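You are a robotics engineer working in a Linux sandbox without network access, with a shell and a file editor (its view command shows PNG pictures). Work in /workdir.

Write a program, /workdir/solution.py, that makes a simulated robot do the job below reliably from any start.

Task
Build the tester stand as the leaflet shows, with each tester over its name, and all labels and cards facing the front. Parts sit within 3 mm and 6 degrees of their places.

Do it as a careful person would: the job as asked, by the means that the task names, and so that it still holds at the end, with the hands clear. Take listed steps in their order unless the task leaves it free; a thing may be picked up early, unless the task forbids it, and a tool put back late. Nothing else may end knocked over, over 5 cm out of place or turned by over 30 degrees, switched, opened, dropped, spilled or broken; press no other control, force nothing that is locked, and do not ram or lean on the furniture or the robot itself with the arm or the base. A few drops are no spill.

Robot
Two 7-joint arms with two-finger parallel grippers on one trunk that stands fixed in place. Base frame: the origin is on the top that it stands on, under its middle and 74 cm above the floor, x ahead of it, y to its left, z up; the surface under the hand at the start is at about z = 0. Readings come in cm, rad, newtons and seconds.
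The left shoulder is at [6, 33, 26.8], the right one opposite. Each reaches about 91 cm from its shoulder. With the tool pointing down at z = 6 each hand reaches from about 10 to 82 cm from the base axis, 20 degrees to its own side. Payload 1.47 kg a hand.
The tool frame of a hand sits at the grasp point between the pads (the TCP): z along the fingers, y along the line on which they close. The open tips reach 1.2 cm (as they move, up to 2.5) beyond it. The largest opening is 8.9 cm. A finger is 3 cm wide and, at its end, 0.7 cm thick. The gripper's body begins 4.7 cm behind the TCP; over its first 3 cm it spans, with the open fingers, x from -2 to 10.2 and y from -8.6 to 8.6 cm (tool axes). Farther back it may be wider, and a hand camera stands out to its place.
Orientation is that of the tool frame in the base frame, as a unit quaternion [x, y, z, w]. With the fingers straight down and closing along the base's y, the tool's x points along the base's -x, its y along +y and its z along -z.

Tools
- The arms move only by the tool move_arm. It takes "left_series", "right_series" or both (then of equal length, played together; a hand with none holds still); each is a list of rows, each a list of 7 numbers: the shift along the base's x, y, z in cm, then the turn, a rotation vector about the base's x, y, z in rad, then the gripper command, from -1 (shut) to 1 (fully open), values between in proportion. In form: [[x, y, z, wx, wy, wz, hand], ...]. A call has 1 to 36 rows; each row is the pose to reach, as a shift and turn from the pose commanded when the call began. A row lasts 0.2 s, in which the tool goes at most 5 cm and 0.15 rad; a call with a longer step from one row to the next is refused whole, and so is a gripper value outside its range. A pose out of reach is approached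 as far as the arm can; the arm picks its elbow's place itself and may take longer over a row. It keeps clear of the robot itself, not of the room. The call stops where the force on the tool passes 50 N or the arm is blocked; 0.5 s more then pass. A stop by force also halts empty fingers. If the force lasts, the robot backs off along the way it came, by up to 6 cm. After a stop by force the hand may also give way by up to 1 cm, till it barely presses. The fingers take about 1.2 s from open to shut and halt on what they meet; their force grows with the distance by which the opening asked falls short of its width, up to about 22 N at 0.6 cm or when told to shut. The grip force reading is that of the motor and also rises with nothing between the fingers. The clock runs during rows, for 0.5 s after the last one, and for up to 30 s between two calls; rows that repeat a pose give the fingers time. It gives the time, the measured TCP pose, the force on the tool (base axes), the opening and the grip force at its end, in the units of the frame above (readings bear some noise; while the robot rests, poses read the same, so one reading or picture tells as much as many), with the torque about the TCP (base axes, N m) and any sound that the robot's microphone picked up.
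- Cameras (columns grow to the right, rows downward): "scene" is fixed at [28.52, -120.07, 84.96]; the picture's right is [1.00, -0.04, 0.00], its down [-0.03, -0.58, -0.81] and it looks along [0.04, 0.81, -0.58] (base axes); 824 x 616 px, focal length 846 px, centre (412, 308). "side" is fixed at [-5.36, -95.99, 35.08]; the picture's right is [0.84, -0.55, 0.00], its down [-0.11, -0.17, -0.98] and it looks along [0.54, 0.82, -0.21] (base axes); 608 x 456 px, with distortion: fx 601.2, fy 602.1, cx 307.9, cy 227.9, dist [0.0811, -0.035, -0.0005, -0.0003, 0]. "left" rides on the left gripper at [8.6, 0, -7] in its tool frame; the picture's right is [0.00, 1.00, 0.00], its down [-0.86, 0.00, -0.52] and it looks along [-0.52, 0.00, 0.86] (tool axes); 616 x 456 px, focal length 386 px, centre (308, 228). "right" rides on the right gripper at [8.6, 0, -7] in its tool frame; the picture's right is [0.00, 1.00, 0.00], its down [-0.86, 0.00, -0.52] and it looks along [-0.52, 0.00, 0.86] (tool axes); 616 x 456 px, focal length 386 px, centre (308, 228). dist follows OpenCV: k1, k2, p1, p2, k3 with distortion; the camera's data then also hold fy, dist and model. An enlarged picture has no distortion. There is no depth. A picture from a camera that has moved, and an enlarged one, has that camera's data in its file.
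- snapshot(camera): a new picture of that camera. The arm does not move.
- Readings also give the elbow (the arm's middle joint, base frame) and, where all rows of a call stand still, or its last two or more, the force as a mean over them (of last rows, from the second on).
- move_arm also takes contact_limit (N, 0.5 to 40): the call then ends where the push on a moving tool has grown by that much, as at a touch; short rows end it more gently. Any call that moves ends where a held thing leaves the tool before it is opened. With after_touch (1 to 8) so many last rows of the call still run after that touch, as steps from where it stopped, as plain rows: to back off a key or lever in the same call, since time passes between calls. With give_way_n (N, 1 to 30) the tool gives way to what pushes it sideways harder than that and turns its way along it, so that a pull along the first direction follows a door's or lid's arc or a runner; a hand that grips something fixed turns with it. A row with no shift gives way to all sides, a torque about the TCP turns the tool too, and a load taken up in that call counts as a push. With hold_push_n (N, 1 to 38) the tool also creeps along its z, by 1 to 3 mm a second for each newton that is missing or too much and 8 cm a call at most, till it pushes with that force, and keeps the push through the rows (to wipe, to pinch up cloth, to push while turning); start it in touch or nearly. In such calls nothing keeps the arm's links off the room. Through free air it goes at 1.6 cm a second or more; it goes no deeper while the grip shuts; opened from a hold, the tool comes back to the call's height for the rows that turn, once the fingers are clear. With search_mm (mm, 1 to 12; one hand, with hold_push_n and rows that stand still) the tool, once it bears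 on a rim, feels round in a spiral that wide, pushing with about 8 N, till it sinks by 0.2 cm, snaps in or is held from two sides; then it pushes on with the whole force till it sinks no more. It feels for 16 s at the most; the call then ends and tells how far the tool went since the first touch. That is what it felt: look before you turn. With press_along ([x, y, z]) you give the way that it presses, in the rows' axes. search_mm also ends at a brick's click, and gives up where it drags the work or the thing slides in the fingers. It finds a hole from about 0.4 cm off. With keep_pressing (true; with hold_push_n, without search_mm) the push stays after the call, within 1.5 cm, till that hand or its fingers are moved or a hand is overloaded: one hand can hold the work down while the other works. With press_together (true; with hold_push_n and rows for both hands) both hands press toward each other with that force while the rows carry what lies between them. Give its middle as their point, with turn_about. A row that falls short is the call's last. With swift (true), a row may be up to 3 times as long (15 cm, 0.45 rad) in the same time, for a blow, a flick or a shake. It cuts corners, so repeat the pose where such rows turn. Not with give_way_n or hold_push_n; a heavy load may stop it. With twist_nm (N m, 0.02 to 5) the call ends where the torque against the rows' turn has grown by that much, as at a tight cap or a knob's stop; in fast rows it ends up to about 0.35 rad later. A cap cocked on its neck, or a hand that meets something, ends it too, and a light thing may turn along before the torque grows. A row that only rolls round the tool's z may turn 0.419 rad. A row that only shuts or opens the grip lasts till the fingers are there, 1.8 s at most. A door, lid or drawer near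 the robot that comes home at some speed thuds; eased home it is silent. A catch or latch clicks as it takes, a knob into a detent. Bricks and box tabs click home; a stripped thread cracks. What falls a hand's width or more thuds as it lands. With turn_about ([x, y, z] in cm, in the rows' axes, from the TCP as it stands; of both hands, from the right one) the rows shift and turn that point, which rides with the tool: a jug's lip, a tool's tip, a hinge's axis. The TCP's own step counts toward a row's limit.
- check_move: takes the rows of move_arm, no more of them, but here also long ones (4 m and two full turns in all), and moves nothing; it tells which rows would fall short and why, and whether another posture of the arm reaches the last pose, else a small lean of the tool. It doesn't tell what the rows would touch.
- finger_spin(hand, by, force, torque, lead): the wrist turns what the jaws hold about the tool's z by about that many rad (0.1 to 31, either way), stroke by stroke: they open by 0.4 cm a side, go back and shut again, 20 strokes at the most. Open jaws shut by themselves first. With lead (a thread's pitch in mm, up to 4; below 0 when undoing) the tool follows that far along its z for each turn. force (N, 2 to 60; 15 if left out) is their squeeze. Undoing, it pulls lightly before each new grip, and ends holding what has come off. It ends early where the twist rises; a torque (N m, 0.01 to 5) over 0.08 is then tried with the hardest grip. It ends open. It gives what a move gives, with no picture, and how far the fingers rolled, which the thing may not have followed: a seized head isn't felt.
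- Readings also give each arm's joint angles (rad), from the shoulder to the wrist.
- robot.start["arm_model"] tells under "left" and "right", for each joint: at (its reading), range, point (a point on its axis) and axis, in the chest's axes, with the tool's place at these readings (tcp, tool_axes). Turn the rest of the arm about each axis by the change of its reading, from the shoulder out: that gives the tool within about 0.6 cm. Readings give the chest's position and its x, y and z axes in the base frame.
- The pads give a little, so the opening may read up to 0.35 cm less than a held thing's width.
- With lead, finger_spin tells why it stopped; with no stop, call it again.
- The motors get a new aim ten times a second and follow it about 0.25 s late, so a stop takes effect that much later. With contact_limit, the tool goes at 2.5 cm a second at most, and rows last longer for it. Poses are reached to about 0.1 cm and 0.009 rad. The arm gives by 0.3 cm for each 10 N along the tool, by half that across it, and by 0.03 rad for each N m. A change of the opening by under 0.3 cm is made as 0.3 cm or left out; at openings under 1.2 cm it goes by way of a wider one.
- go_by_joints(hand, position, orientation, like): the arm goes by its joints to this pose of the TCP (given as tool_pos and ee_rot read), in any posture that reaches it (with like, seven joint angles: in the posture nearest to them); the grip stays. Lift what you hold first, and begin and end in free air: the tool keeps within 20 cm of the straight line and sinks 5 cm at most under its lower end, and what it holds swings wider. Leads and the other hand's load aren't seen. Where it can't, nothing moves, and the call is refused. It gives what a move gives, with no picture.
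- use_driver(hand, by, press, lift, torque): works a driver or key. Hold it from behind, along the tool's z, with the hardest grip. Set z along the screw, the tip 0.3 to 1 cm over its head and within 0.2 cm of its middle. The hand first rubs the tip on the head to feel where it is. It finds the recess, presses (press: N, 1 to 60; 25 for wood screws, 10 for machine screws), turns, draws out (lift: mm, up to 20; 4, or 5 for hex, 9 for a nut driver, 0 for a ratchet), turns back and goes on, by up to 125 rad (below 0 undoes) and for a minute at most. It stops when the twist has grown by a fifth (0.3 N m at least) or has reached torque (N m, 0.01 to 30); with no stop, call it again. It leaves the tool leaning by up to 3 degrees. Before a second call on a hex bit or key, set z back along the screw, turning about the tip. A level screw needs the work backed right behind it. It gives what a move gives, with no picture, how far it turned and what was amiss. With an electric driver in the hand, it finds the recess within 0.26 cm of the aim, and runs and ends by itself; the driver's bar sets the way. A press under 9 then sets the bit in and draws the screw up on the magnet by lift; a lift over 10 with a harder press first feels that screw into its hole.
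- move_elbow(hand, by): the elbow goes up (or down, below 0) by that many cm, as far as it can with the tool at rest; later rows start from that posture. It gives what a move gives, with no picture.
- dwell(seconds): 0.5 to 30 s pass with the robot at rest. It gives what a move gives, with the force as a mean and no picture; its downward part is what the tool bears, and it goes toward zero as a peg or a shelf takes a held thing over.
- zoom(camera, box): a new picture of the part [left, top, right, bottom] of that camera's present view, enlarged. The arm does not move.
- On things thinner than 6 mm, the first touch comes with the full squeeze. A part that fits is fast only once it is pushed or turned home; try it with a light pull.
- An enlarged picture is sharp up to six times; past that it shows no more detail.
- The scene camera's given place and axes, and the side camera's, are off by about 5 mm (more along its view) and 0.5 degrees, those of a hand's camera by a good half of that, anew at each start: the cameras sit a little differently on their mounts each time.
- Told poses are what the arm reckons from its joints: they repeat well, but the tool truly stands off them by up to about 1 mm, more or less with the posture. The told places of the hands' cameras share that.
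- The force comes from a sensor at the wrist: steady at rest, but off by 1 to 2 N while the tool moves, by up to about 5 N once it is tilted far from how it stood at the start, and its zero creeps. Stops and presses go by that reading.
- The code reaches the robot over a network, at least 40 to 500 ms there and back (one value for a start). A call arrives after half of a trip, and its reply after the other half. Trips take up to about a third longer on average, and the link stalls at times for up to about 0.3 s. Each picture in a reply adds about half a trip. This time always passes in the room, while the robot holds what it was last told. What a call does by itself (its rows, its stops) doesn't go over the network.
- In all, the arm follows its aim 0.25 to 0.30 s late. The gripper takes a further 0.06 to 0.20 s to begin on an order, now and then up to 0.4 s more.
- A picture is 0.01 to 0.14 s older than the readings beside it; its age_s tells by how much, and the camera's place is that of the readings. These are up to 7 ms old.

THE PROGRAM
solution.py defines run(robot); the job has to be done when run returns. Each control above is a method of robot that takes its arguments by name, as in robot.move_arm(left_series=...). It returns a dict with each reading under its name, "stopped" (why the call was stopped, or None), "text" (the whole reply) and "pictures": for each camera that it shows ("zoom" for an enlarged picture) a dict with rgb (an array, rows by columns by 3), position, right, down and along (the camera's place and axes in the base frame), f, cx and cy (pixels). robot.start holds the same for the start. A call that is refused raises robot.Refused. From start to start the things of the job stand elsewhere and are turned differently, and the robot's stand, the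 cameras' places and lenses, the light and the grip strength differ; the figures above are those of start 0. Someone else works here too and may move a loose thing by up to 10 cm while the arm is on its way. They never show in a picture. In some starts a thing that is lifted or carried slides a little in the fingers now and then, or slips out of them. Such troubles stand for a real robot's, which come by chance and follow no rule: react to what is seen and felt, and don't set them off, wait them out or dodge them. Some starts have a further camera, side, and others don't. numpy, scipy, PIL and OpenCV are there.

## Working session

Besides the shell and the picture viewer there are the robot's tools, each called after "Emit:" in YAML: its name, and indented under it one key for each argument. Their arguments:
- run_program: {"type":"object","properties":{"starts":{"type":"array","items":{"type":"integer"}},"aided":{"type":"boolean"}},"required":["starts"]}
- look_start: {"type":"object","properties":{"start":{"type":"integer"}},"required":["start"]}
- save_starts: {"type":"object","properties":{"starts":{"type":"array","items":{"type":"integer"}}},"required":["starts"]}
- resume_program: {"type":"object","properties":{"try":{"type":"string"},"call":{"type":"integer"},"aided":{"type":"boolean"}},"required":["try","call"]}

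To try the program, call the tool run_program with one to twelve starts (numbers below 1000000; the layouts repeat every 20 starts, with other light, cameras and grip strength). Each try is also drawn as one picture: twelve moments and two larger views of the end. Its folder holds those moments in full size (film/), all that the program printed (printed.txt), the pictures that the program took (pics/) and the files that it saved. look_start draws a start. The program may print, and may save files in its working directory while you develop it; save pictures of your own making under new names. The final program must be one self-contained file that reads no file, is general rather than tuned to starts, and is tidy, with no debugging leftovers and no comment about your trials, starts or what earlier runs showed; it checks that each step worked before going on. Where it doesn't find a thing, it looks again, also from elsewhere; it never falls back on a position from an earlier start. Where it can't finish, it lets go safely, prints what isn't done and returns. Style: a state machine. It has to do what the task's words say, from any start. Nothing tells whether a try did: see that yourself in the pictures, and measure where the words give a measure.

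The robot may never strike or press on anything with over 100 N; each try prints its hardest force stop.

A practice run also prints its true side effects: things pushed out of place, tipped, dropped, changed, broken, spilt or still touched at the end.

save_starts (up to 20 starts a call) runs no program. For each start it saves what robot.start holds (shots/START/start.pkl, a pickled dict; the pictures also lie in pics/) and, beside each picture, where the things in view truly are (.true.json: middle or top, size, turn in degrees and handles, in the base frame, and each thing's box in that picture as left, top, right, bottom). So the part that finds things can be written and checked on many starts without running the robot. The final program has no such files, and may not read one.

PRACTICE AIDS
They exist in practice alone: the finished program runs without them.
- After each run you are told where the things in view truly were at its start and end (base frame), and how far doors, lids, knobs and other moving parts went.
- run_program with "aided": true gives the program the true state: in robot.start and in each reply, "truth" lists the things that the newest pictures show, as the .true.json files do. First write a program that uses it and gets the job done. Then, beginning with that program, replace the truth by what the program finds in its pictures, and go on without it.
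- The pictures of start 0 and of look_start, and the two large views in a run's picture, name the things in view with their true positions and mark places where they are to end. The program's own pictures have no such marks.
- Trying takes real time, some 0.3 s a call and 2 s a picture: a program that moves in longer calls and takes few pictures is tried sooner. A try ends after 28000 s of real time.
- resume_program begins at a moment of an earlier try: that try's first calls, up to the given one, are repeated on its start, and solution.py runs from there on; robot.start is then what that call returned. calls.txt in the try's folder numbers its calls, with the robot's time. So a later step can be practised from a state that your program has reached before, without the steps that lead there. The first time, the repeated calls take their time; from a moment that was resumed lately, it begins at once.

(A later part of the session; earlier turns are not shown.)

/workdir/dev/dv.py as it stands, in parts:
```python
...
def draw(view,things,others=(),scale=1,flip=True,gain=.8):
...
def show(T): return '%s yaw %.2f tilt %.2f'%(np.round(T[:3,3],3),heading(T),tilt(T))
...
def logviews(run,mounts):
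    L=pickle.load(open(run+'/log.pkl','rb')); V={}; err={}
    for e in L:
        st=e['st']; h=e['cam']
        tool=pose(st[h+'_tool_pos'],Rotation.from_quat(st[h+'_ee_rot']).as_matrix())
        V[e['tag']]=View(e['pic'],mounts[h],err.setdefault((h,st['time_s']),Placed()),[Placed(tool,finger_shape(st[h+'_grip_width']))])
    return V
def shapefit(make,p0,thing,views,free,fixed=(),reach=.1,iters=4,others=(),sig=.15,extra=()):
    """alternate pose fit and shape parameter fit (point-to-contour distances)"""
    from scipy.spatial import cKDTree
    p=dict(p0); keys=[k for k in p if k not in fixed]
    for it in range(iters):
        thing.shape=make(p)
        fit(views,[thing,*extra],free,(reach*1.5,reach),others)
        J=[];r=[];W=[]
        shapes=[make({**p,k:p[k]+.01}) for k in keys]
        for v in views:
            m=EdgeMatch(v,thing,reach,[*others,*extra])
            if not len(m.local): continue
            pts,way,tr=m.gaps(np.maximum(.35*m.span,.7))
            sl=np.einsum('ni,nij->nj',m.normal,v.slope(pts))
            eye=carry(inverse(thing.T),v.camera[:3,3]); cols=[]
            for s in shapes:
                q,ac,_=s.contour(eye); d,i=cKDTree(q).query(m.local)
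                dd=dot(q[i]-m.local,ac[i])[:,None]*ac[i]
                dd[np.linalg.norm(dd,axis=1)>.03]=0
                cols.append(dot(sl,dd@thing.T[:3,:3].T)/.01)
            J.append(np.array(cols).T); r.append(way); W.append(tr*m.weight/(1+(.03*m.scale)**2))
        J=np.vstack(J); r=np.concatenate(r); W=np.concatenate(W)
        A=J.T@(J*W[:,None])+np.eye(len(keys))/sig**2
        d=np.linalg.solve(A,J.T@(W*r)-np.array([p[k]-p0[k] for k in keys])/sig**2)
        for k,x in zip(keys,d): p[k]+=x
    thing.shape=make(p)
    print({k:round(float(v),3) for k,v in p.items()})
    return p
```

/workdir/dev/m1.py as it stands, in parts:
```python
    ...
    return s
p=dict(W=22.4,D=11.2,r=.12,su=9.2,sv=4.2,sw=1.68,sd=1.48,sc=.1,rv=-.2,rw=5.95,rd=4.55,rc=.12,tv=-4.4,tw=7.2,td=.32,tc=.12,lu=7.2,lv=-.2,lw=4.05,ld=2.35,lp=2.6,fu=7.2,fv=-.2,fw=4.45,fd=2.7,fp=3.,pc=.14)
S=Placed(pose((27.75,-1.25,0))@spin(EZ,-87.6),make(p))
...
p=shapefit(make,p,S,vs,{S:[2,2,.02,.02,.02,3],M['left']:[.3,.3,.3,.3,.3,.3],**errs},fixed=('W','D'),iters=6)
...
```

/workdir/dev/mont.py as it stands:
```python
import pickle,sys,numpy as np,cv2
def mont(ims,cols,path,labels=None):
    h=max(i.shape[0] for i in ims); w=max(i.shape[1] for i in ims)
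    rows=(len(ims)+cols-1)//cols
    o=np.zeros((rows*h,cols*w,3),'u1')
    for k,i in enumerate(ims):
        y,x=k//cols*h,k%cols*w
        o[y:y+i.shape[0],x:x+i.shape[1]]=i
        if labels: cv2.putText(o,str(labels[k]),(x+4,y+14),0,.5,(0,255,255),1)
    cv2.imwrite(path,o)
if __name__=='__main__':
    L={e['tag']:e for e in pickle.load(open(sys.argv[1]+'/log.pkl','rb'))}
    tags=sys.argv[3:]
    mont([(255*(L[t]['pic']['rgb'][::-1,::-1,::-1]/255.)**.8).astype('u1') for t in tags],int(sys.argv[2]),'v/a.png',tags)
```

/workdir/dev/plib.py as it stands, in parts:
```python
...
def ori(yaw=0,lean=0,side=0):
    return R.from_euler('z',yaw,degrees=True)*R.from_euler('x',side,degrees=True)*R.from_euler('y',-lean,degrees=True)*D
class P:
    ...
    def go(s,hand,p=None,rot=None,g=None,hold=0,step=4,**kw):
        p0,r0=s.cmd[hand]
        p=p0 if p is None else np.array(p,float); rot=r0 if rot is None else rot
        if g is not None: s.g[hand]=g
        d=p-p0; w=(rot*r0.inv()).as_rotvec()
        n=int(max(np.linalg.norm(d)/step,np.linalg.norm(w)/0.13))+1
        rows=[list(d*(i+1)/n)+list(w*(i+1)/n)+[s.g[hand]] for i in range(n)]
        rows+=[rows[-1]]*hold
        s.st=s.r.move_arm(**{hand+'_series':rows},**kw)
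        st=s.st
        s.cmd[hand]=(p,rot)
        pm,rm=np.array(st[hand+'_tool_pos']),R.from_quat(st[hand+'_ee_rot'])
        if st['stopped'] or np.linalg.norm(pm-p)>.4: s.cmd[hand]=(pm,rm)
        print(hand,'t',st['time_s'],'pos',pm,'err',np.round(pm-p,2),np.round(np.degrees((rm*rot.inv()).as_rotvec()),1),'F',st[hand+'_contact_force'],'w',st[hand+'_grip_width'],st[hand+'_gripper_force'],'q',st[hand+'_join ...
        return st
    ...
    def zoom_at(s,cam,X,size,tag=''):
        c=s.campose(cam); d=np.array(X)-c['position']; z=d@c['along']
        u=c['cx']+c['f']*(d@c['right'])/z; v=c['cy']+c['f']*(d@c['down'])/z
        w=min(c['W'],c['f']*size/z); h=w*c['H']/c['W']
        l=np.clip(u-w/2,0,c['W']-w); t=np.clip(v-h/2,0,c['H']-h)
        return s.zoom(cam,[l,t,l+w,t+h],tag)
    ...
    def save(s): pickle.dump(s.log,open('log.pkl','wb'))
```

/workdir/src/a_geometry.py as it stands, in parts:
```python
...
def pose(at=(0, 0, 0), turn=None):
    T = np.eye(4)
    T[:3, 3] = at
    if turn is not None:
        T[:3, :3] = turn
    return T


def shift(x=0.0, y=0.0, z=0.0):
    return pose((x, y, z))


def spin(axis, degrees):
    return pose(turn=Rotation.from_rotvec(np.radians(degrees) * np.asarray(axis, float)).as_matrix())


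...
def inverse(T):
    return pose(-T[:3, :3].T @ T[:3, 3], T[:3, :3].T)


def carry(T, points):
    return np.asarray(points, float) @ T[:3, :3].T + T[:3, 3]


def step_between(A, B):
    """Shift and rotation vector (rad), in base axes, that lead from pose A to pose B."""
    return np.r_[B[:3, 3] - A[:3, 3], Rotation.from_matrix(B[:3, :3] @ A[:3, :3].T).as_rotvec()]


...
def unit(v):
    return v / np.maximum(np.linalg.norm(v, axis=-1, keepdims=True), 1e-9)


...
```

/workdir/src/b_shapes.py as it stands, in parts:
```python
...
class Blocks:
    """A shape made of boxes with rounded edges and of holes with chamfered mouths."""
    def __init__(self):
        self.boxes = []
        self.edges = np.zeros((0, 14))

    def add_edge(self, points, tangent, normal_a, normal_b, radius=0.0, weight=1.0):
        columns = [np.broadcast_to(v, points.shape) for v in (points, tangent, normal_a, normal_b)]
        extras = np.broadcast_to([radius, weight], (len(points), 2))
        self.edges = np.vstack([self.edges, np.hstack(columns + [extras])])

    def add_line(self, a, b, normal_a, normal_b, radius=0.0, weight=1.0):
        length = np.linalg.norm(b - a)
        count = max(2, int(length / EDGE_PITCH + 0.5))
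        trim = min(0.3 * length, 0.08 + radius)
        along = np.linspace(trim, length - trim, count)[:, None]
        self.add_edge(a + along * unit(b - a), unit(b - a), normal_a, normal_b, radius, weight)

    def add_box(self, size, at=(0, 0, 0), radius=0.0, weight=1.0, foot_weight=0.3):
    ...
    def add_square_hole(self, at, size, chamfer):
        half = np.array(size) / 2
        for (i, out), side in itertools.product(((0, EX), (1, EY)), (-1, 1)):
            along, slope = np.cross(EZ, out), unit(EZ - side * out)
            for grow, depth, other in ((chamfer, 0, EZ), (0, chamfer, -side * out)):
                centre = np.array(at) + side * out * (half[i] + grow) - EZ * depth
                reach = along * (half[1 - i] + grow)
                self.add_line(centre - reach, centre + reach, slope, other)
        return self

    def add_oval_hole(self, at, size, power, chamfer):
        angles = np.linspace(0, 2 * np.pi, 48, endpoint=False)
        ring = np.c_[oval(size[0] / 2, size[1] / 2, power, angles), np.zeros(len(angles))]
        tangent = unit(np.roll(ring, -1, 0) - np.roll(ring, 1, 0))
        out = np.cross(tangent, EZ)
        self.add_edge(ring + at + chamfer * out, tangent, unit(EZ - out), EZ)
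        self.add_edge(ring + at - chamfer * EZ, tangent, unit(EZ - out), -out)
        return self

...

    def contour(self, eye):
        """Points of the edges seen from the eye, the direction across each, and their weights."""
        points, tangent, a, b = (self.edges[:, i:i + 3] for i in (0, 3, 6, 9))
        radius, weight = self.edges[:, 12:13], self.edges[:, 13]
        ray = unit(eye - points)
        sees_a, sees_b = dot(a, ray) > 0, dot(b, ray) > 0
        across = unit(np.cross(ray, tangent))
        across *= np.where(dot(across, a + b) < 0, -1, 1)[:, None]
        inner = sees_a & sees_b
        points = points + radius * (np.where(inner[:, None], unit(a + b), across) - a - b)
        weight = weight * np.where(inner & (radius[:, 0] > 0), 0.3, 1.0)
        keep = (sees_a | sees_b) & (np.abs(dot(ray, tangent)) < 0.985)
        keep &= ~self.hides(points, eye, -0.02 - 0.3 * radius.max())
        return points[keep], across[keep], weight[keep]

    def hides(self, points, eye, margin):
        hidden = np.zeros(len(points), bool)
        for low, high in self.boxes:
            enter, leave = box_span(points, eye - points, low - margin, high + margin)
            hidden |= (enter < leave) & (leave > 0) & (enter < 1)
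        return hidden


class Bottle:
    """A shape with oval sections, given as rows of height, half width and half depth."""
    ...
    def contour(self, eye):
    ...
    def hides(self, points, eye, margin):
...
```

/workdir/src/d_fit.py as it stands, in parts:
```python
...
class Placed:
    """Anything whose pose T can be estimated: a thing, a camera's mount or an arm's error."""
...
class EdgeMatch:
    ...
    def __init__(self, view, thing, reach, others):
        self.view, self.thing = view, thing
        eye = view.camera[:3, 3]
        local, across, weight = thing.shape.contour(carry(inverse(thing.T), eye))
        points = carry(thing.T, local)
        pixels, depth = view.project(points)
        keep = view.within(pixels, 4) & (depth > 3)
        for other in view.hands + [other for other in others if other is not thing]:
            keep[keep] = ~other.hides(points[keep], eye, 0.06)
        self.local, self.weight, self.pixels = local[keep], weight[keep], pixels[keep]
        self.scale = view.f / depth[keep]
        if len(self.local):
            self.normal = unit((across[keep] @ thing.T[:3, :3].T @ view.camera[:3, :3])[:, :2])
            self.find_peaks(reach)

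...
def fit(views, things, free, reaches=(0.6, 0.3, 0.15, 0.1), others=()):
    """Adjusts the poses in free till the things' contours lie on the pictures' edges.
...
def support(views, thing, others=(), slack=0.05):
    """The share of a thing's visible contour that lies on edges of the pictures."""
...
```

```bash
cd /workdir; python3 - <<'EOF'
s=open('src/b_shapes.py').read()
s=s.replace('''        self.edges = np.zeros((0, 14))

    def add_edge(self, points, tangent, normal_a, normal_b, radius=0.0, weight=1.0):
        columns = [np.broadcast_to(v, points.shape) for v in (points, tangent, normal_a, normal_b)]
        extras = np.broadcast_to([radius, weight], (len(points), 2))
        self.edges = np.vstack([self.edges, np.hstack(columns + [extras])])

    def add_line(self, a, b, normal_a, normal_b, radius=0.0, weight=1.0):
''','''        self.edges = np.zeros((0, 15))

    def add_edge(self, points, tangent, normal_a, normal_b, radius=0.0, weight=1.0, detail=0.0):
        """An edge between two faces. One of a hole has a detail: the width it takes to tell it."""
        columns = [np.broadcast_to(v, points.shape) for v in (points, tangent, normal_a, normal_b)]
        extras = np.broadcast_to([radius, weight, detail], (len(points), 3))
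        self.edges = np.vstack([self.edges, np.hstack(columns + [extras])])

    def add_line(self, a, b, normal_a, normal_b, radius=0.0, weight=1.0, detail=0.0):
''')
s=s.replace("normal_a, normal_b, radius, weight)\n","normal_a, normal_b, radius, weight, detail)\n")
s=s.replace('''            for grow, depth, other in ((chamfer, 0, EZ), (0, chamfer, -side * out)):''','''            for grow, depth, other, detail in ((chamfer, 0, EZ, chamfer), (0, chamfer, -side * out, 1.0)):''')
s=s.replace("centre + reach, slope, other)","centre + reach, slope, other, detail=detail)")
s=s.replace("unit(EZ - out), EZ)","unit(EZ - out), EZ, detail=chamfer)").replace("unit(EZ - out), -out)","unit(EZ - out), -out, detail=1.0)")
s=s.replace('''    def contour(self, eye):
        """Points''','''    def contour(self, eye, focal):
        """Points''').replace("    def contour(self, eye):","    def contour(self, eye, focal):")
s=s.replace("radius, weight = self.edges[:, 12:13], self.edges[:, 13]","radius, weight, detail = self.edges[:, 12:13], self.edges[:, 13], self.edges[:, 14]")
s=s.replace('''        keep &= ~self.hides(points, eye, -0.02 - 0.3 * radius.max())
''','''        resolved = detail * focal > 3 * np.linalg.norm(eye - points, axis=1)
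        keep &= np.where(detail > 0, resolved | ~inner, ~self.hides(points, eye, -0.02 - 0.3 * radius.max()))
''')
open('src/b_shapes.py','w').write(s)
s=open('src/d_fit.py').read()
s=s.replace("contour(carry(inverse(thing.T), eye))","contour(carry(inverse(thing.T), eye), view.f)")
open('src/d_fit.py','w').write(s)
s=open('dev/dv.py').read()
s=s.replace("s.contour(eye)","s.contour(eye,v.f)")
open('dev/dv.py','w').write(s)
EOF
cat >> dev/m1.py <<'EOF'
V2=logviews('runs/005_start0',M)
vs2=[V2['stand%d'%i] for i in range(4)]
S2=Placed(S.T.copy(),S.shape)
fit(vs2,[S2],{S2:[2,2,.1,.02,.02,3],M['right']:[.3,.3,.3,.3,.3,.3]},(1.2,.8,.5,.3,.15))
fit(vs2,[S2],{S2:[2,2,.1,.02,.02,3],M['right']:[.3,.3,.3,.3,.3,.3],**{v.error:([.05]*6,v.told) for v in vs2}},(.15,.1))
print(show(S2.T),step_between(np.eye(4),M['right'].T),[round(support([v],S2),2) for v in vs2])
pickle.dump({h:M[h].T for h in M},open('dev/m0.pkl','wb'))
EOF
sed -i 's/sv=4.2,/sv=4.24,/; s/rc=.12/rc=.1/; s/pc=.14/pc=.1/; s/lw=4.05,ld=2.35/lw=4.12,ld=2.38/' dev/m1.py
python3 dev/m1.py | sed 's/np.float64//g'
cat > dev/m2.py <<'EOF'
from dv import *
M={h:Placed(T) for h,T in pickle.load(open('dev/m0.pkl','rb')).items()}
V=logviews('runs/004_start0',M)
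def post(p):
    s=Blocks(); fl=(p['D']-p['g'])/2
    for sg in (-1,1): s.add_box((p['W'],fl,10),(0,sg*(p['g']+fl)/2,0),p['r'])
    s.add_box((p['web'],p['g'],10),weight=.3)
    return s
def board(p):
    s=Blocks().add_box((20,17,.8),radius=.15,foot_weight=.1)
    s.add_box((p['hw'],p['hd'],3.0),(0,p['hv'],.8),.12,foot_weight=.1)
    for sg in (-1,1): s.add_box((p['pw'],p['pd'],p['ph']),(sg*6.5,p['pv'],.8),.12,foot_weight=.1)
    s.add_box((p['tw'],p['td'],p['th']),(0,p['tv'],.8),.12,foot_weight=.1)
    return s
pb=dict(hw=19.2,hd=1.9,hv=6.2,pw=2.8,pd=2.6,ph=2,pv=-.5,tw=8.3,td=1.6,th=1.2,tv=-5.8)
pp=dict(W=1.6,D=1.4,g=.45,web=.6,r=.08)
B=Placed(pose((31.2,28.9,0.07))@spin(EZ,-93),board(pb))
Ps=[Placed(B.T@shift(u,-.5,.8),post(pp)) for u in (-6.5,6.5)]
H=Placed(B.T@shift(0,6.2,.8),Blocks().add_box((17.6,.3,17)))
K=Placed(B.T@shift(0,-5.8,.8),Blocks().add_box((7,.2,3.8)))
vs=[v for k,v in V.items() if k.startswith('card')]
full=[V['card%d'%i] for i in range(4)]
errs={v.error:([.05]*6,v.told) for v in full}
al=[B,*Ps,H,K]
fit(full,al,{t:[.3,.3,.05,.1,.1,1] for t in al},(.5,.3,.2))
pb=shapefit(board,pb,B,vs,{**{t:[.3,.3,.05,.1,.1,1] for t in al},**errs},extra=al[1:],reach=.25,sig=.5)
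pb=shapefit(board,pb,B,vs,{**{t:[.3,.3,.05,.1,.1,1] for t in al},**errs},extra=al[1:],reach=.1,sig=.5)
pp=shapefit(post,pp,Ps[1],vs,{**{t:[.3,.3,.05,.1,.1,1] for t in al},**errs},extra=[B,Ps[0],H,K],reach=.08)
for t in al: print(show(t.T),show(inverse(B.T)@t.T),support(vs,t,al))
mont([draw(V[k],al) for k in ('card0','card0_posttop','card2_post','card3_posttop')],2,'v/a.png')
EOF
python3 dev/m2.py
```

```text
0.20620155334472656 [27.387 -1.333  0.094] yaw -87.86 tilt 0.01 [ 0.057 -0.223  0.071  0.006 -0.004  0.005] [0.004 0.004 0.01  0.02  0.019 0.118] [0.041 0.028 0.012 0.055 0.09  0.099] [(0.94), (0.93), (0.91), (0.92), (0.97), (0.99), (0.99), (0.95), (0.95), (0.94), (0.94), (0.93), (0.91), (0.91), (0.92), (0.9), (0.92), (0.96), (0.91), (0.95)]
0.5919735431671143 [27.401 -1.322  0.093] yaw -87.73 tilt 0.03 [ 0.014 -0.322  0.082  0.002 -0.002  0.004] [0.032 0.031 0.02  0.019 0.018 0.11 ] [0.042 0.032 0.03  0.035 0.07  0.093] [(0.92), (0.99), (0.93), (0.97), (0.97), (0.98), (0.96), (0.97), (0.95), (0.96), (0.94), (0.95), (0.9), (0.95), (0.9), (0.9), (0.92), (0.96), (0.94), (0.97)]
{'W': 22.4, 'D': 11.2, 'r': 0.13, 'su': 9.179, 'sv': 4.227, 'sw': 1.657, 'sd': 1.457, 'sc': 0.121, 'rv': -0.191, 'rw': 5.924, 'rd': 4.526, 'rc': 0.122, 'tv': -4.401, 'tw': 7.191, 'td': 0.288, 'tc': 0.132, 'lu': 7.22, 'lv': -0.189, 'lw': 4.082, 'ld': 2.35, 'lp': 2.683, 'fu': 7.218, 'fv': -0.189, 'fw': 4.428, 'fd': 2.673, 'fp': 3.18, 'pc': 0.127}
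[27.397 -1.323  0.091] yaw -87.76 tilt 0.03 [ 0.024 -0.323  0.083  0.003 -0.003  0.004] [(0.94), (0.98), (0.93), (0.99), (0.95), (0.99), (0.96), (0.96), (0.96), (0.97), (0.95), (0.97), (0.92), (0.99), (0.92), (0.95), (0.91), (0.97), (0.95), (0.99)]
[-0.046 -0.02   0.014 -0.005 -0.14   0.001]
[ 0.011  0.031 -0.004 -0.028 -0.001 -0.013]
[ 0.004 -0.    -0.022 -0.01  -0.026  0.04 ]
[ 0.02   0.012  0.004 -0.058  0.033 -0.01 ]
[ 0.011 -0.024  0.026  0.096  0.012 -0.015]
[27.429 -1.295  0.006] yaw -87.61 tilt 0.04 [-0.033  0.088 -0.116 -0.003 -0.004  0.003] [(0.93), (0.98), (0.92), (0.95)]
{'hw': 18.899, 'hd': 1.757, 'hv': 6.249, 'pw': 2.771, 'pd': 2.563, 'ph': 2.147, 'pv': -0.494, 'tw': 8.174, 'td': 1.761, 'th': 1.301, 'tv': -5.787}
{'hw': 18.884, 'hd': 1.754, 'hv': 6.253, 'pw': 2.786, 'pd': 2.577, 'ph': 2.119, 'pv': -0.477, 'tw': 8.164, 'td': 1.801, 'th': 1.3, 'tv': -5.785}
{'W': 1.55, 'D': 1.378, 'g': 0.46, 'web': 0.517, 'r': 0.02}
[31.128 28.905 -0.061] yaw -93.28 tilt 0.32 [0. 0. 0.] yaw 0.00 tilt 0.00 0.9294713165592549
[31.08  35.449  0.821] yaw -94.02 tilt 0.09 [-6.533 -0.417  0.872] yaw -0.74 tilt 0.34 0.7718895534749214
[30.281 22.433  0.813] yaw -93.64 tilt 0.19 [ 6.508 -0.471  0.888] yaw -0.36 tilt 0.41 0.8752912486103248
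[37.43  28.549  0.87 ] yaw -93.41 tilt 0.02 [-0.007  6.317  0.897] yaw -0.13 tilt 0.31 0.9546110301112396
[25.348 29.232  0.859] yaw -93.31 tilt 0.04 [ 0.003 -5.785  0.95 ] yaw -0.03 tilt 0.31 0.971316912905886
```

View /workdir/v/a.png

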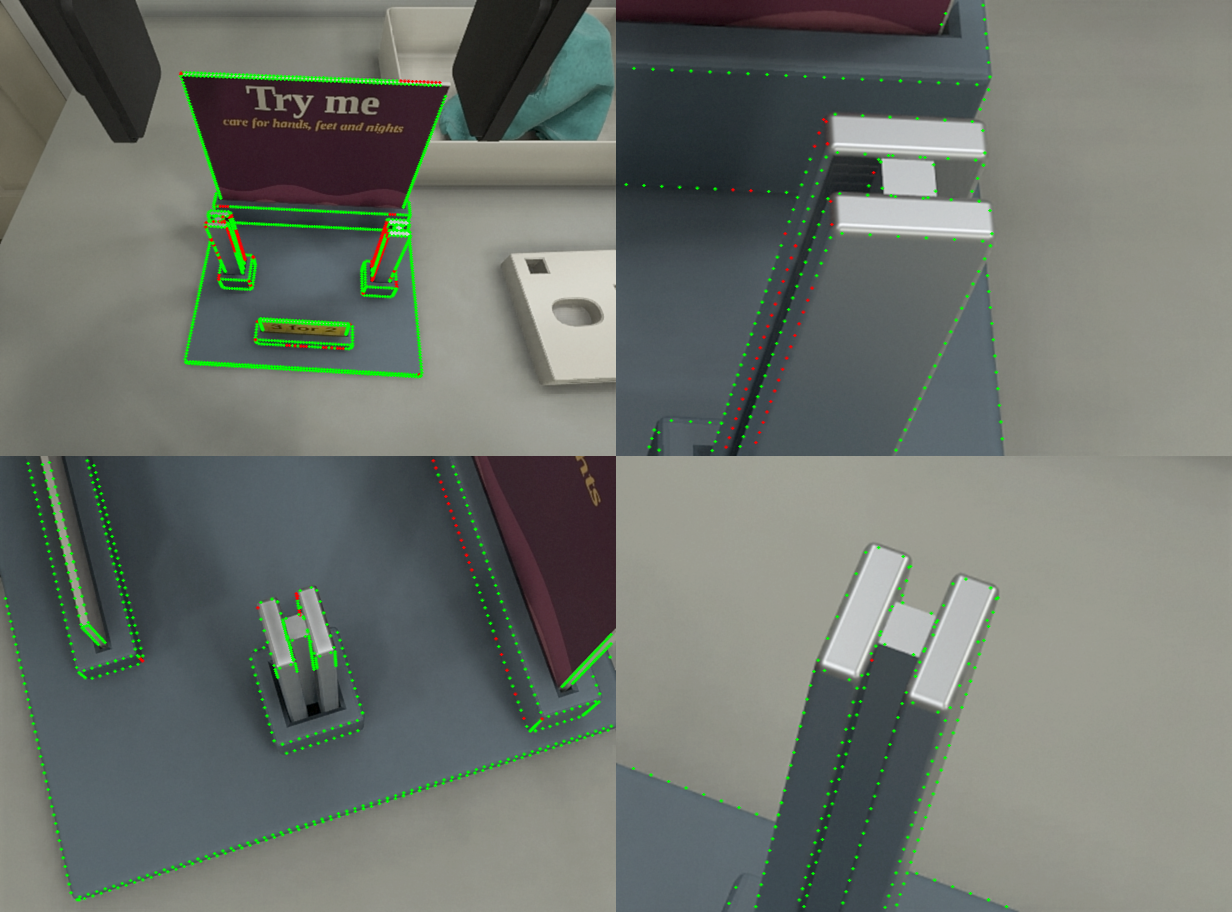

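```bash
cd /workdir; cat > dev/m3.py <<'EOF'
from dv import *
M={h:Placed(T) for h,T in pickle.load(open('dev/m0.pkl','rb')).items()}
V=logviews('runs/004_start0',M); V={'a'+k:v for k,v in V.items() if k[0]=='t'}
V.update({'b'+k:v for k,v in logviews('runs/005_start0',M).items() if k[0]=='t'})
init={'night':([(0,1.7,.95),(.12,1.88,1.1),(.4,1.97,1.19),(1.5,2.02,1.22),(3,2.05,1.25),(5,2.05,1.25),(6.6,2.0,1.22),(7.4,1.9,1.2),(8,1.65,1.15),(8.5,1.2,1.08),(8.7,1.06,1.06),(9.6,1.06,1.06),(10.4,1.06,1.06),(10.55,.98,.98),(10.6,.85,.85)],2.6,8.7,2.),
'hand':([(0,1.65,.85),(.12,1.82,1.0),(.4,1.92,1.07),(1.5,1.95,1.1),(3,1.9,1.08),(5,1.85,1.05),(6.6,1.88,1.07),(7.7,1.92,1.08),(8.4,1.8,1.05),(9,1.55,.98),(9.35,1.35,.88),(9.55,1.0,.65),(9.65,.3,.2)],2.65,7.7,2.6),
'foot':([(0,1.85,1.0),(.12,2.0,1.15),(.4,2.1,1.24),(1.3,2.14,1.27),(2.5,2.05,1.24),(3.7,1.85,1.18),(4.8,1.7,1.14),(5.6,1.72,1.16),(6.2,1.88,1.24),(6.6,1.92,1.28),(7.5,1.92,1.28),(8.1,1.92,1.28),(8.28,1.8,1.17),(8.4,.6,.4)],3.15,6.5,2.3)}
def mk(name):
    sec,pw,cf,cp=init[name]
    p={'pw':pw,'cf':cf,'cp':cp}
    for i,(z,a,b) in enumerate(sec): p['a%d'%i]=a; p['b%d'%i]=b
    def make(p): return Bottle([(z,p['a%d'%i],p['b%d'%i]) for i,(z,_,_) in enumerate(sec)],p['pw'],p['cf'],p['cp'])
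    return make,p
at={'night':(36.3,-28.3),'hand':(26.7,-28.3),'foot':(36.3,-19.0)}
B={}
for n in at:
    make,p=mk(n); B[n]=Placed(pose((*at[n],.6))@spin(EZ,-90),make(p))
def plinth(p): return Blocks().add_box((5.8,4.4,3.2),radius=p['r']).add_oval_hole((0,0,3.2),(p['w'],p['d']),p['pw'],p['c'])
pp=dict(r=.12,w=4.25,d=2.65,pw=2.65,c=.125)
B['plinth']=Placed(pose((25,-17.7,.6))@spin(EZ,-179),plinth(pp))
al=list(B.values())
errs={v.error:([.05]*6,v.told) for v in V.values()}
fit(list(V.values()),al,{t:[.3,.3,.05,.05,.05,2] for t in al},(.5,.3,.2))
fit(list(V.values()),al,{**{t:[.3,.3,.05,.05,.05,2] for t in al},**errs},(.2,.15))
for n in at:
    make,p=mk(n); vs=[v for k,v in V.items() if k.endswith(n)]
    for reach in (.2,.1):
        p=shapefit(make,p,B[n],vs,{B[n]:[.2,.2,.02,.02,.02,1],**{v.error:([.02]*6,v.told) for v in vs}},others=al,reach=reach,iters=3,sig=.07)
    print(n,show(B[n].T),[round(float(support([v],B[n],al)),2) for v in vs]); print(np.round(B[n].shape.sections,2).tolist())
vs=[v for k,v in V.items() if k.endswith('plinth')]
shapefit(plinth,pp,B['plinth'],vs,{B['plinth']:[.2,.2,.02,.02,.02,1],**{v.error:([.02]*6,v.told) for v in vs}},others=al); print(show(B['plinth'].T))
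mont([draw(V[k],al)[:,130:490] for k in ('at0_night','at0_hand','at0_foot','bt1_night','bt1_hand','bt1_foot','bt0_night','bt3_hand','bt2_foot','bt0_plinth')],5,'v/a.png')
EOF
python3 dev/m3.py | grep -v "'a0'.*zzz" | cut -c1-420
```

```text
{'pw': 2.631, 'cf': 8.695, 'cp': 2.023, 'a0': 1.761, 'b0': 1.032, 'a1': 1.884, 'b1': 1.139, 'a2': 1.946, 'b2': 1.195, 'a3': 2.003, 'b3': 1.204, 'a4': 2.017, 'b4': 1.217, 'a5': 2.019, 'b5': 1.233, 'a6': 1.995, 'b6': 1.244, 'a7': 1.967, 'b7': 1.214, 'a8': 1.826, 'b8': 1.213, 'a9': 1.374, 'b9': 1.143, 'a10': 1.107, 'b10': 1.072, 'a11': 1.031, 'b11': 1.023, 'a12': 1.043, 'b12': 1.015, 'a13': 1.001, 'b13': 0.978, 'a14': 0
{'pw': 2.607, 'cf': 8.7, 'cp': 2.028, 'a0': 1.762, 'b0': 1.047, 'a1': 1.868, 'b1': 1.139, 'a2': 1.943, 'b2': 1.208, 'a3': 1.999, 'b3': 1.23, 'a4': 2.019, 'b4': 1.241, 'a5': 2.022, 'b5': 1.254, 'a6': 2.004, 'b6': 1.251, 'a7': 1.968, 'b7': 1.226, 'a8': 1.835, 'b8': 1.213, 'a9': 1.413, 'b9': 1.143, 'a10': 1.119, 'b10': 1.076, 'a11': 1.03, 'b11': 1.024, 'a12': 1.051, 'b12': 1.029, 'a13': 0.986, 'b13': 0.968, 'a14': 0.857
night [ 36.317 -28.242   0.637] yaw -89.92 tilt 0.14 [1.0, 0.99, 1.0, 0.99, 0.99, 1.0, 0.99, 1.0, 1.0, 1.0]
[[0.0, 1.76, 1.05], [0.12, 1.87, 1.14], [0.4, 1.94, 1.21], [1.5, 2.0, 1.23], [3.0, 2.02, 1.24], [5.0, 2.02, 1.25], [6.6, 2.0, 1.25], [7.4, 1.97, 1.23], [8.0, 1.84, 1.21], [8.5, 1.41, 1.14], [8.7, 1.12, 1.08], [9.6, 1.03, 1.02], [10.4, 1.05, 1.03], [10.55, 0.99, 0.97], [10.6, 0.86, 0.83]]
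{'pw': 2.653, 'cf': 7.692, 'cp': 2.396, 'a0': 1.729, 'b0': 0.888, 'a1': 1.895, 'b1': 1.031, 'a2': 1.953, 'b2': 1.068, 'a3': 1.958, 'b3': 1.102, 'a4': 1.917, 'b4': 1.079, 'a5': 1.819, 'b5': 1.045, 'a6': 1.861, 'b6': 0.99, 'a7': 1.937, 'b7': 1.007, 'a8': 1.793, 'b8': 0.991, 'a9': 1.565, 'b9': 0.961, 'a10': 1.341, 'b10': 0.97, 'a11': 0.954, 'b11': 0.666, 'a12': 0.27, 'b12': 0.172}
{'pw': 2.665, 'cf': 7.698, 'cp': 2.319, 'a0': 1.756, 'b0': 0.899, 'a1': 1.932, 'b1': 1.027, 'a2': 1.937, 'b2': 1.079, 'a3': 1.959, 'b3': 1.107, 'a4': 1.918, 'b4': 1.085, 'a5': 1.814, 'b5': 1.058, 'a6': 1.857, 'b6': 1.007, 'a7': 1.946, 'b7': 1.016, 'a8': 1.8, 'b8': 1.005, 'a9': 1.57, 'b9': 0.972, 'a10': 1.355, 'b10': 0.975, 'a11': 0.922, 'b11': 0.679, 'a12': 0.262, 'b12': 0.148}
hand [ 26.724 -28.225   0.847] yaw -89.82 tilt 0.04 [0.96, 0.99, 0.98, 1.0, 0.98, 0.99, 0.96, 0.97, 0.97, 0.96]
[[0.0, 1.76, 0.9], [0.12, 1.93, 1.03], [0.4, 1.94, 1.08], [1.5, 1.96, 1.11], [3.0, 1.92, 1.08], [5.0, 1.81, 1.06], [6.6, 1.86, 1.01], [7.7, 1.95, 1.02], [8.4, 1.8, 1.0], [9.0, 1.57, 0.97], [9.35, 1.36, 0.97], [9.55, 0.92, 0.68], [9.65, 0.26, 0.15]]
{'pw': 2.952, 'cf': 6.422, 'cp': 2.27, 'a0': 1.856, 'b0': 0.987, 'a1': 2.068, 'b1': 1.224, 'a2': 2.145, 'b2': 1.283, 'a3': 2.109, 'b3': 1.266, 'a4': 2.04, 'b4': 1.238, 'a5': 1.828, 'b5': 1.142, 'a6': 1.683, 'b6': 1.078, 'a7': 1.803, 'b7': 1.146, 'a8': 1.995, 'b8': 1.265, 'a9': 2.033, 'b9': 1.293, 'a10': 2.004, 'b10': 1.28, 'a11': 2.024, 'b11': 1.298, 'a12': 1.973, 'b12': 1.225, 'a13': 0.635, 'b13': 0.436}
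{'pw': 2.896, 'cf': 6.422, 'cp': 2.244, 'a0': 1.837, 'b0': 0.977, 'a1': 2.094, 'b1': 1.227, 'a2': 2.157, 'b2': 1.283, 'a3': 2.108, 'b3': 1.272, 'a4': 2.045, 'b4': 1.247, 'a5': 1.834, 'b5': 1.15, 'a6': 1.687, 'b6': 1.084, 'a7': 1.816, 'b7': 1.142, 'a8': 2.012, 'b8': 1.25, 'a9': 2.05, 'b9': 1.299, 'a10': 2.03, 'b10': 1.286, 'a11': 2.029, 'b11': 1.286, 'a12': 1.99, 'b12': 1.234, 'a13': 0.653, 'b13': 0.432}
foot [ 36.266 -18.864   0.813] yaw -89.69 tilt 0.32 [0.94, 0.95, 0.98, 0.95, 0.97, 0.98, 0.93, 0.99, 0.96, 0.95]
[[0.0, 1.84, 0.98], [0.12, 2.09, 1.23], [0.4, 2.16, 1.28], [1.3, 2.11, 1.27], [2.5, 2.04, 1.25], [3.7, 1.83, 1.15], [4.8, 1.69, 1.08], [5.6, 1.82, 1.14], [6.2, 2.01, 1.25], [6.6, 2.05, 1.3], [7.5, 2.03, 1.29], [8.1, 2.03, 1.29], [8.28, 1.99, 1.23], [8.4, 0.65, 0.43]]
{'r': 0.16, 'w': 4.133, 'd': 2.646, 'pw': 2.71, 'c': 0.126}
[ 24.999 -17.634   0.614] yaw -179.37 tilt 0.11
```

View /workdir/v/a.png

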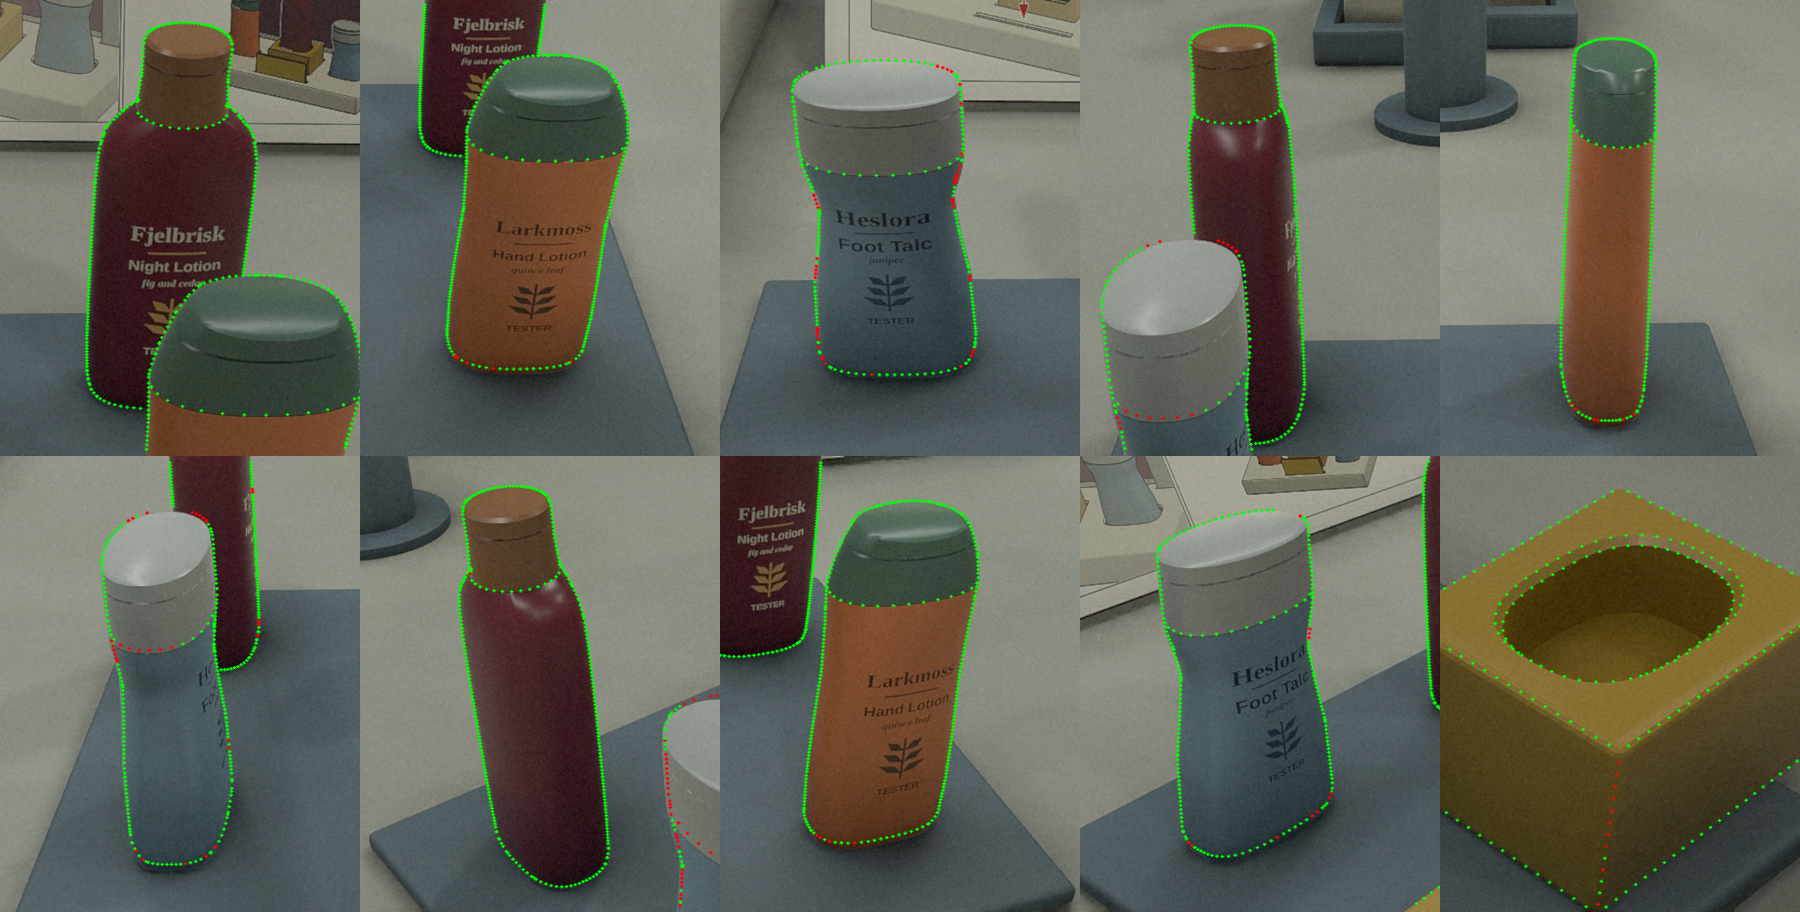

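```bash
cd /workdir; python3 - <<'EOF'
s=open('dev/m3.py').read()
i=s.index("init={"); j=s.index("def mk")
s=s[:i]+'''init={'night':([(0,1.76,1.05),(.12,1.87,1.14),(.4,1.94,1.21),(1.5,2.0,1.23),(3,2.02,1.24),(5,2.02,1.25),(6.6,2.0,1.25),(7.4,1.97,1.23),(7.9,1.87,1.21),(8.25,1.68,1.18),(8.55,1.38,1.13),(8.75,1.05,1.05),(10.45,1.04,1.04),(10.57,.98,.98),(10.62,.85,.85)],2.6,8.72,2.),
'hand':([(0,1.7,.87),(.12,1.84,.98),(.4,1.93,1.07),(1.5,1.96,1.11),(3,1.92,1.08),(4.2,1.86,1.07),(5.4,1.81,1.05),(6.6,1.84,1.01),(7.4,1.92,1.01),(8,1.95,1.02),(8.6,1.8,1.0),(9.2,1.57,.97),(9.5,1.36,.93),(9.62,1.1,.75),(9.7,.4,.25)],2.65,7.93,2.3),
'foot':([(0,1.85,1.0),(.12,2.0,1.15),(.4,2.13,1.26),(1.3,2.13,1.28),(2.5,2.06,1.25),(3.3,1.95,1.2),(4.1,1.79,1.13),(4.8,1.69,1.08),(5.4,1.7,1.09),(6.,1.87,1.17),(6.6,2.04,1.29),(7.5,2.03,1.29),(8.25,2.03,1.29),(8.38,1.92,1.19),(8.45,.6,.4)],2.9,6.62,2.25)}
'''+s[j:]
s=s.replace("[.3,.3,.05,.05,.05,2]","[.3,.3,.001,.001,.001,2]").replace("[.2,.2,.02,.02,.02,1]","[.2,.2,.001,.001,.001,1]").replace("(*at[n],.6)","(*at[n],.62)")
s=s.replace("    def make(p): return Bottle([(z,","    p['dz']=0\n    def make(p): return Bottle([(z+(p['dz'] if i>len(sec)-4 else 0),")
open('dev/m3.py','w').write(s)
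EOF
python3 dev/m3.py | sed "s/'a0'.*'dz'/dz/"
```

```text
{'pw': 2.627, 'cf': 8.717, 'cp': 2.02, dz: -0.024}
{'pw': 2.614, 'cf': 8.716, 'cp': 2.031, dz: -0.034}
night [ 36.337 -28.225   0.616] yaw -90.00 tilt 0.00 [1.0, 0.99, 1.0, 0.99, 1.0, 1.0, 0.99, 1.0, 1.0, 1.0]
[[0.0, 1.77, 1.06], [0.12, 1.86, 1.14], [0.4, 1.93, 1.21], [1.5, 1.99, 1.24], [3.0, 2.01, 1.24], [5.0, 2.02, 1.25], [6.6, 2.0, 1.25], [7.4, 1.96, 1.23], [7.9, 1.87, 1.2], [8.25, 1.68, 1.19], [8.55, 1.33, 1.12], [8.75, 1.09, 1.07], [10.42, 1.02, 1.01], [10.54, 1.02, 1.0], [10.59, 0.89, 0.88]]
{'pw': 2.64, 'cf': 7.878, 'cp': 2.31, dz: 0.051}
{'pw': 2.613, 'cf': 7.886, 'cp': 2.303, dz: 0.045}
hand [ 26.712 -28.211   0.621] yaw -89.68 tilt 0.00 [1.0, 1.0, 1.0, 1.0, 0.99, 0.99, 0.99, 1.0, 1.0, 1.0]
[[0.0, 1.78, 0.91], [0.12, 1.88, 1.0], [0.4, 1.94, 1.07], [1.5, 1.96, 1.11], [3.0, 1.94, 1.09], [4.2, 1.85, 1.08], [5.4, 1.83, 1.06], [6.6, 1.85, 1.02], [7.4, 1.9, 1.0], [8.0, 1.94, 1.02], [8.6, 1.79, 1.0], [9.2, 1.57, 0.97], [9.55, 1.35, 0.97], [9.67, 1.11, 0.8], [9.75, 0.44, 0.28]]
{'pw': 2.834, 'cf': 6.56, 'cp': 2.226, dz: 0.042}
{'pw': 2.84, 'cf': 6.563, 'cp': 2.231, dz: 0.041}
foot [ 36.278 -18.895   0.62 ] yaw -89.89 tilt 0.00 [0.96, 0.97, 0.99, 0.94, 0.99, 0.95, 0.96, 0.95, 0.97, 0.96]
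[[0.0, 1.88, 0.99], [0.12, 2.07, 1.18], [0.4, 2.16, 1.28], [1.3, 2.12, 1.28], [2.5, 2.06, 1.27], [3.3, 1.93, 1.19], [4.1, 1.8, 1.14], [4.8, 1.71, 1.11], [5.4, 1.72, 1.1], [6.0, 1.93, 1.19], [6.6, 2.06, 1.29], [7.5, 2.04, 1.29], [8.29, 2.03, 1.29], [8.42, 1.95, 1.21], [8.49, 0.58, 0.43]]
{'r': 0.164, 'w': 4.13, 'd': 2.645, 'pw': 2.71, 'c': 0.126}
[ 25.007 -17.623   0.595] yaw -179.35 tilt 0.00
```

```bash
cd /workdir
cat > dev/p4.py <<'EOF'
def run(robot):
    p=P(robot)
    c=robot.start['pictures']['side']['position']
    X=np.array([42,0,27.])
    az=np.degrees(np.arctan2(X[1]-c[1],X[0]-c[0]))
    p.go('right',[40,-30,55],ori())
    p.go('right',[25,-55,58],ori(-40))
    p.go('left',X,ori(az),hold=1)
    for w in (8.9,6.6,5,3,1.3,0):
        p.go('left',g=w/8.9*2-1,hold=5)
        p.zoom_at('side',X+[0,0,7],28,'gx_%s'%w)
    p.go('left',X,ori(az+90),hold=1)
    p.zoom_at('side',X+[0,0,12],45,'gy')
    p.go('left',X,ori(az+180),hold=1)
    p.zoom_at('side',X+[0,0,12],45,'gx2')
    p.save()
EOF
cat dev/plib.py dev/p4.py > solution.py; sed -i "s/^        print(hand/        (hand/" solution.py
```

```text
(no output)
```

Emit:
run_program:
  starts: [0]

```text
start 0: the program ran to its end; ended at 31 s after 19 calls; force stops 0; side effects: none; picture: runs/006_start0/film.png
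truly, at the start (base frame, cm): tester stand middle [27.4, -1.3, 1.2], turned -88.0 degrees; plinth middle [25.0, -17.7, 2.2], turned -179.0 degrees; night lotion tester middle [36.3, -28.3, 5.9], turned -90.0 degrees; hand lotion tester middle [26.7, -28.3, 5.4], turned -90.0 degrees; foot talc tester middle [36.3, -19.0, 4.8], turned -90.0 degrees; grooved post middle [31.0, 35.4, 5.8], turned -93.0 degrees; grooved post middle [30.3, 22.4, 5.8], turned -93.0 degrees; header card middle [37.3, 28.5, 9.3], turned -93.0 degrees; price ticket middle [25.4, 29.2, 2.7], turned -93.0 degrees; tester board middle [31.5, -23.5, 0.3], turned -90.0 degrees; tester stand leaflet middle [60.8, -35.9, 13.3], turned -92.0 degrees; baby t-shirt middle [54.1, 3.0, 3.8], its own corners (two of the hem, then the upper outer ends) [[49.3, -0.6, 0.6], [52.6, 0.8, 0.6], [62.3, -2.1, 1.1], [50.5, 12.2, 0.5]], the middle of its top edge [62.2, 7.5, 1.1], 24% lying open; card board middle [31.2, 28.9, 1.9], turned -93.0 degrees; linen basket middle [53.5, 4.0, 3.5], turned -90.0 degrees
truly, at the end (base frame, cm): tester stand middle [27.4, -1.3, 1.2], turned -88.0 degrees; plinth middle [25.0, -17.7, 2.2], turned -179.0 degrees; night lotion tester middle [36.3, -28.3, 5.9], turned -90.0 degrees; hand lotion tester middle [26.7, -28.3, 5.4], turned -90.0 degrees; foot talc tester middle [36.3, -19.0, 4.8], turned -90.0 degrees; grooved post middle [31.0, 35.4, 5.8], turned -93.0 degrees; grooved post middle [30.3, 22.4, 5.8], turned -93.0 degrees; header card middle [37.3, 28.5, 9.3], turned -93.0 degrees; price ticket middle [25.4, 29.2, 2.7], turned -93.0 degrees; baby t-shirt middle [54.1, 3.0, 3.8], its own corners (two of the hem, then the upper outer ends) [[49.3, -0.6,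 0.6], [52.6, 0.8, 0.6], [62.3, -2.1, 1.1], [50.5, 12.2, 0.5]], the middle of its top edge [62.2, 7.5, 1.1], 24% lying open; linen basket middle [53.5, 4.0, 3.5], turned -90.0 degrees; tester board middle [31.5, -23.5, 0.3], turned -90.0 degrees; card board middle [31.2, 28.9, 1.9], turned -93.0 degrees; pump head middle [31.0, -72.0, 18.9], turned -90.0 degrees; tester stand leaflet middle [60.8, -35.9, 13.3], turned -92.0 degrees
```

```bash
cd /workdir; python3 -c "
import pickle,numpy as np,cv2
from scipy.spatial.transform import Rotation as R
L=pickle.load(open('runs/006_start0/log.pkl','rb'))
out=[]
for e in L:
    c=e['pic']; p=np.array(e['st']['left_tool_pos']); r=R.from_quat(e['st']['left_ee_rot'])
    ax=r.apply([1,0,0]) if e['tag'].startswith('gy') else r.apply([0,1,0])
    big=e['tag'] in('gy','gx2')
    S=15 if big else 24
    a=np.arange(-12,12,1/S) if big else np.arange(-1,9.5,1/S); z=np.arange(-26,3,1/S) if big else np.arange(-15,3,1/S)
    A,Z=np.meshgrid(a,z)
    X=p+A[...,None]*ax+Z[...,None]*r.apply([0,0,1])-c['position']
    w=X@c['along']; u=c['cx']+c['f']*(X@c['right'])/w; v=c['cy']+c['f']*(X@c['down'])/w
    im=cv2.remap(c['rgb'][:,:,::-1].copy(),u.astype('f4'),v.astype('f4'),cv2.INTER_LINEAR)
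    im=(255*(im/255.)**0.6).astype('u1')
    st=2 if big else 1
    for k in range(-26,14,st):
        x=int((k-a[0])*S); y=int((k-z[0])*S)
        for yy in range(0,im.shape[0],st*S):
            if 0<=x<im.shape[1]: cv2.circle(im,(x,yy),1,(0,0,255),-1)
        cv2.putText(im,str(k),(x-6,12),0,.35,(255,0,0)); cv2.putText(im,str(k),(0,y+4),0,.35,(255,0,0))
    out.append(im[:432]); print(e['tag'],e['st']['left_grip_width'])
cv2.imwrite('v/a.png',np.hstack([out[i] for i in (0,1,2,3,5,6,7)]))
"
```

```text
gx_8.9 8.88
gx_6.6 6.59
gx_5 5.0
gx_3 3.0
gx_1.3 1.29
gx_0 0.0
gy 0.0
gx2 0.0
```

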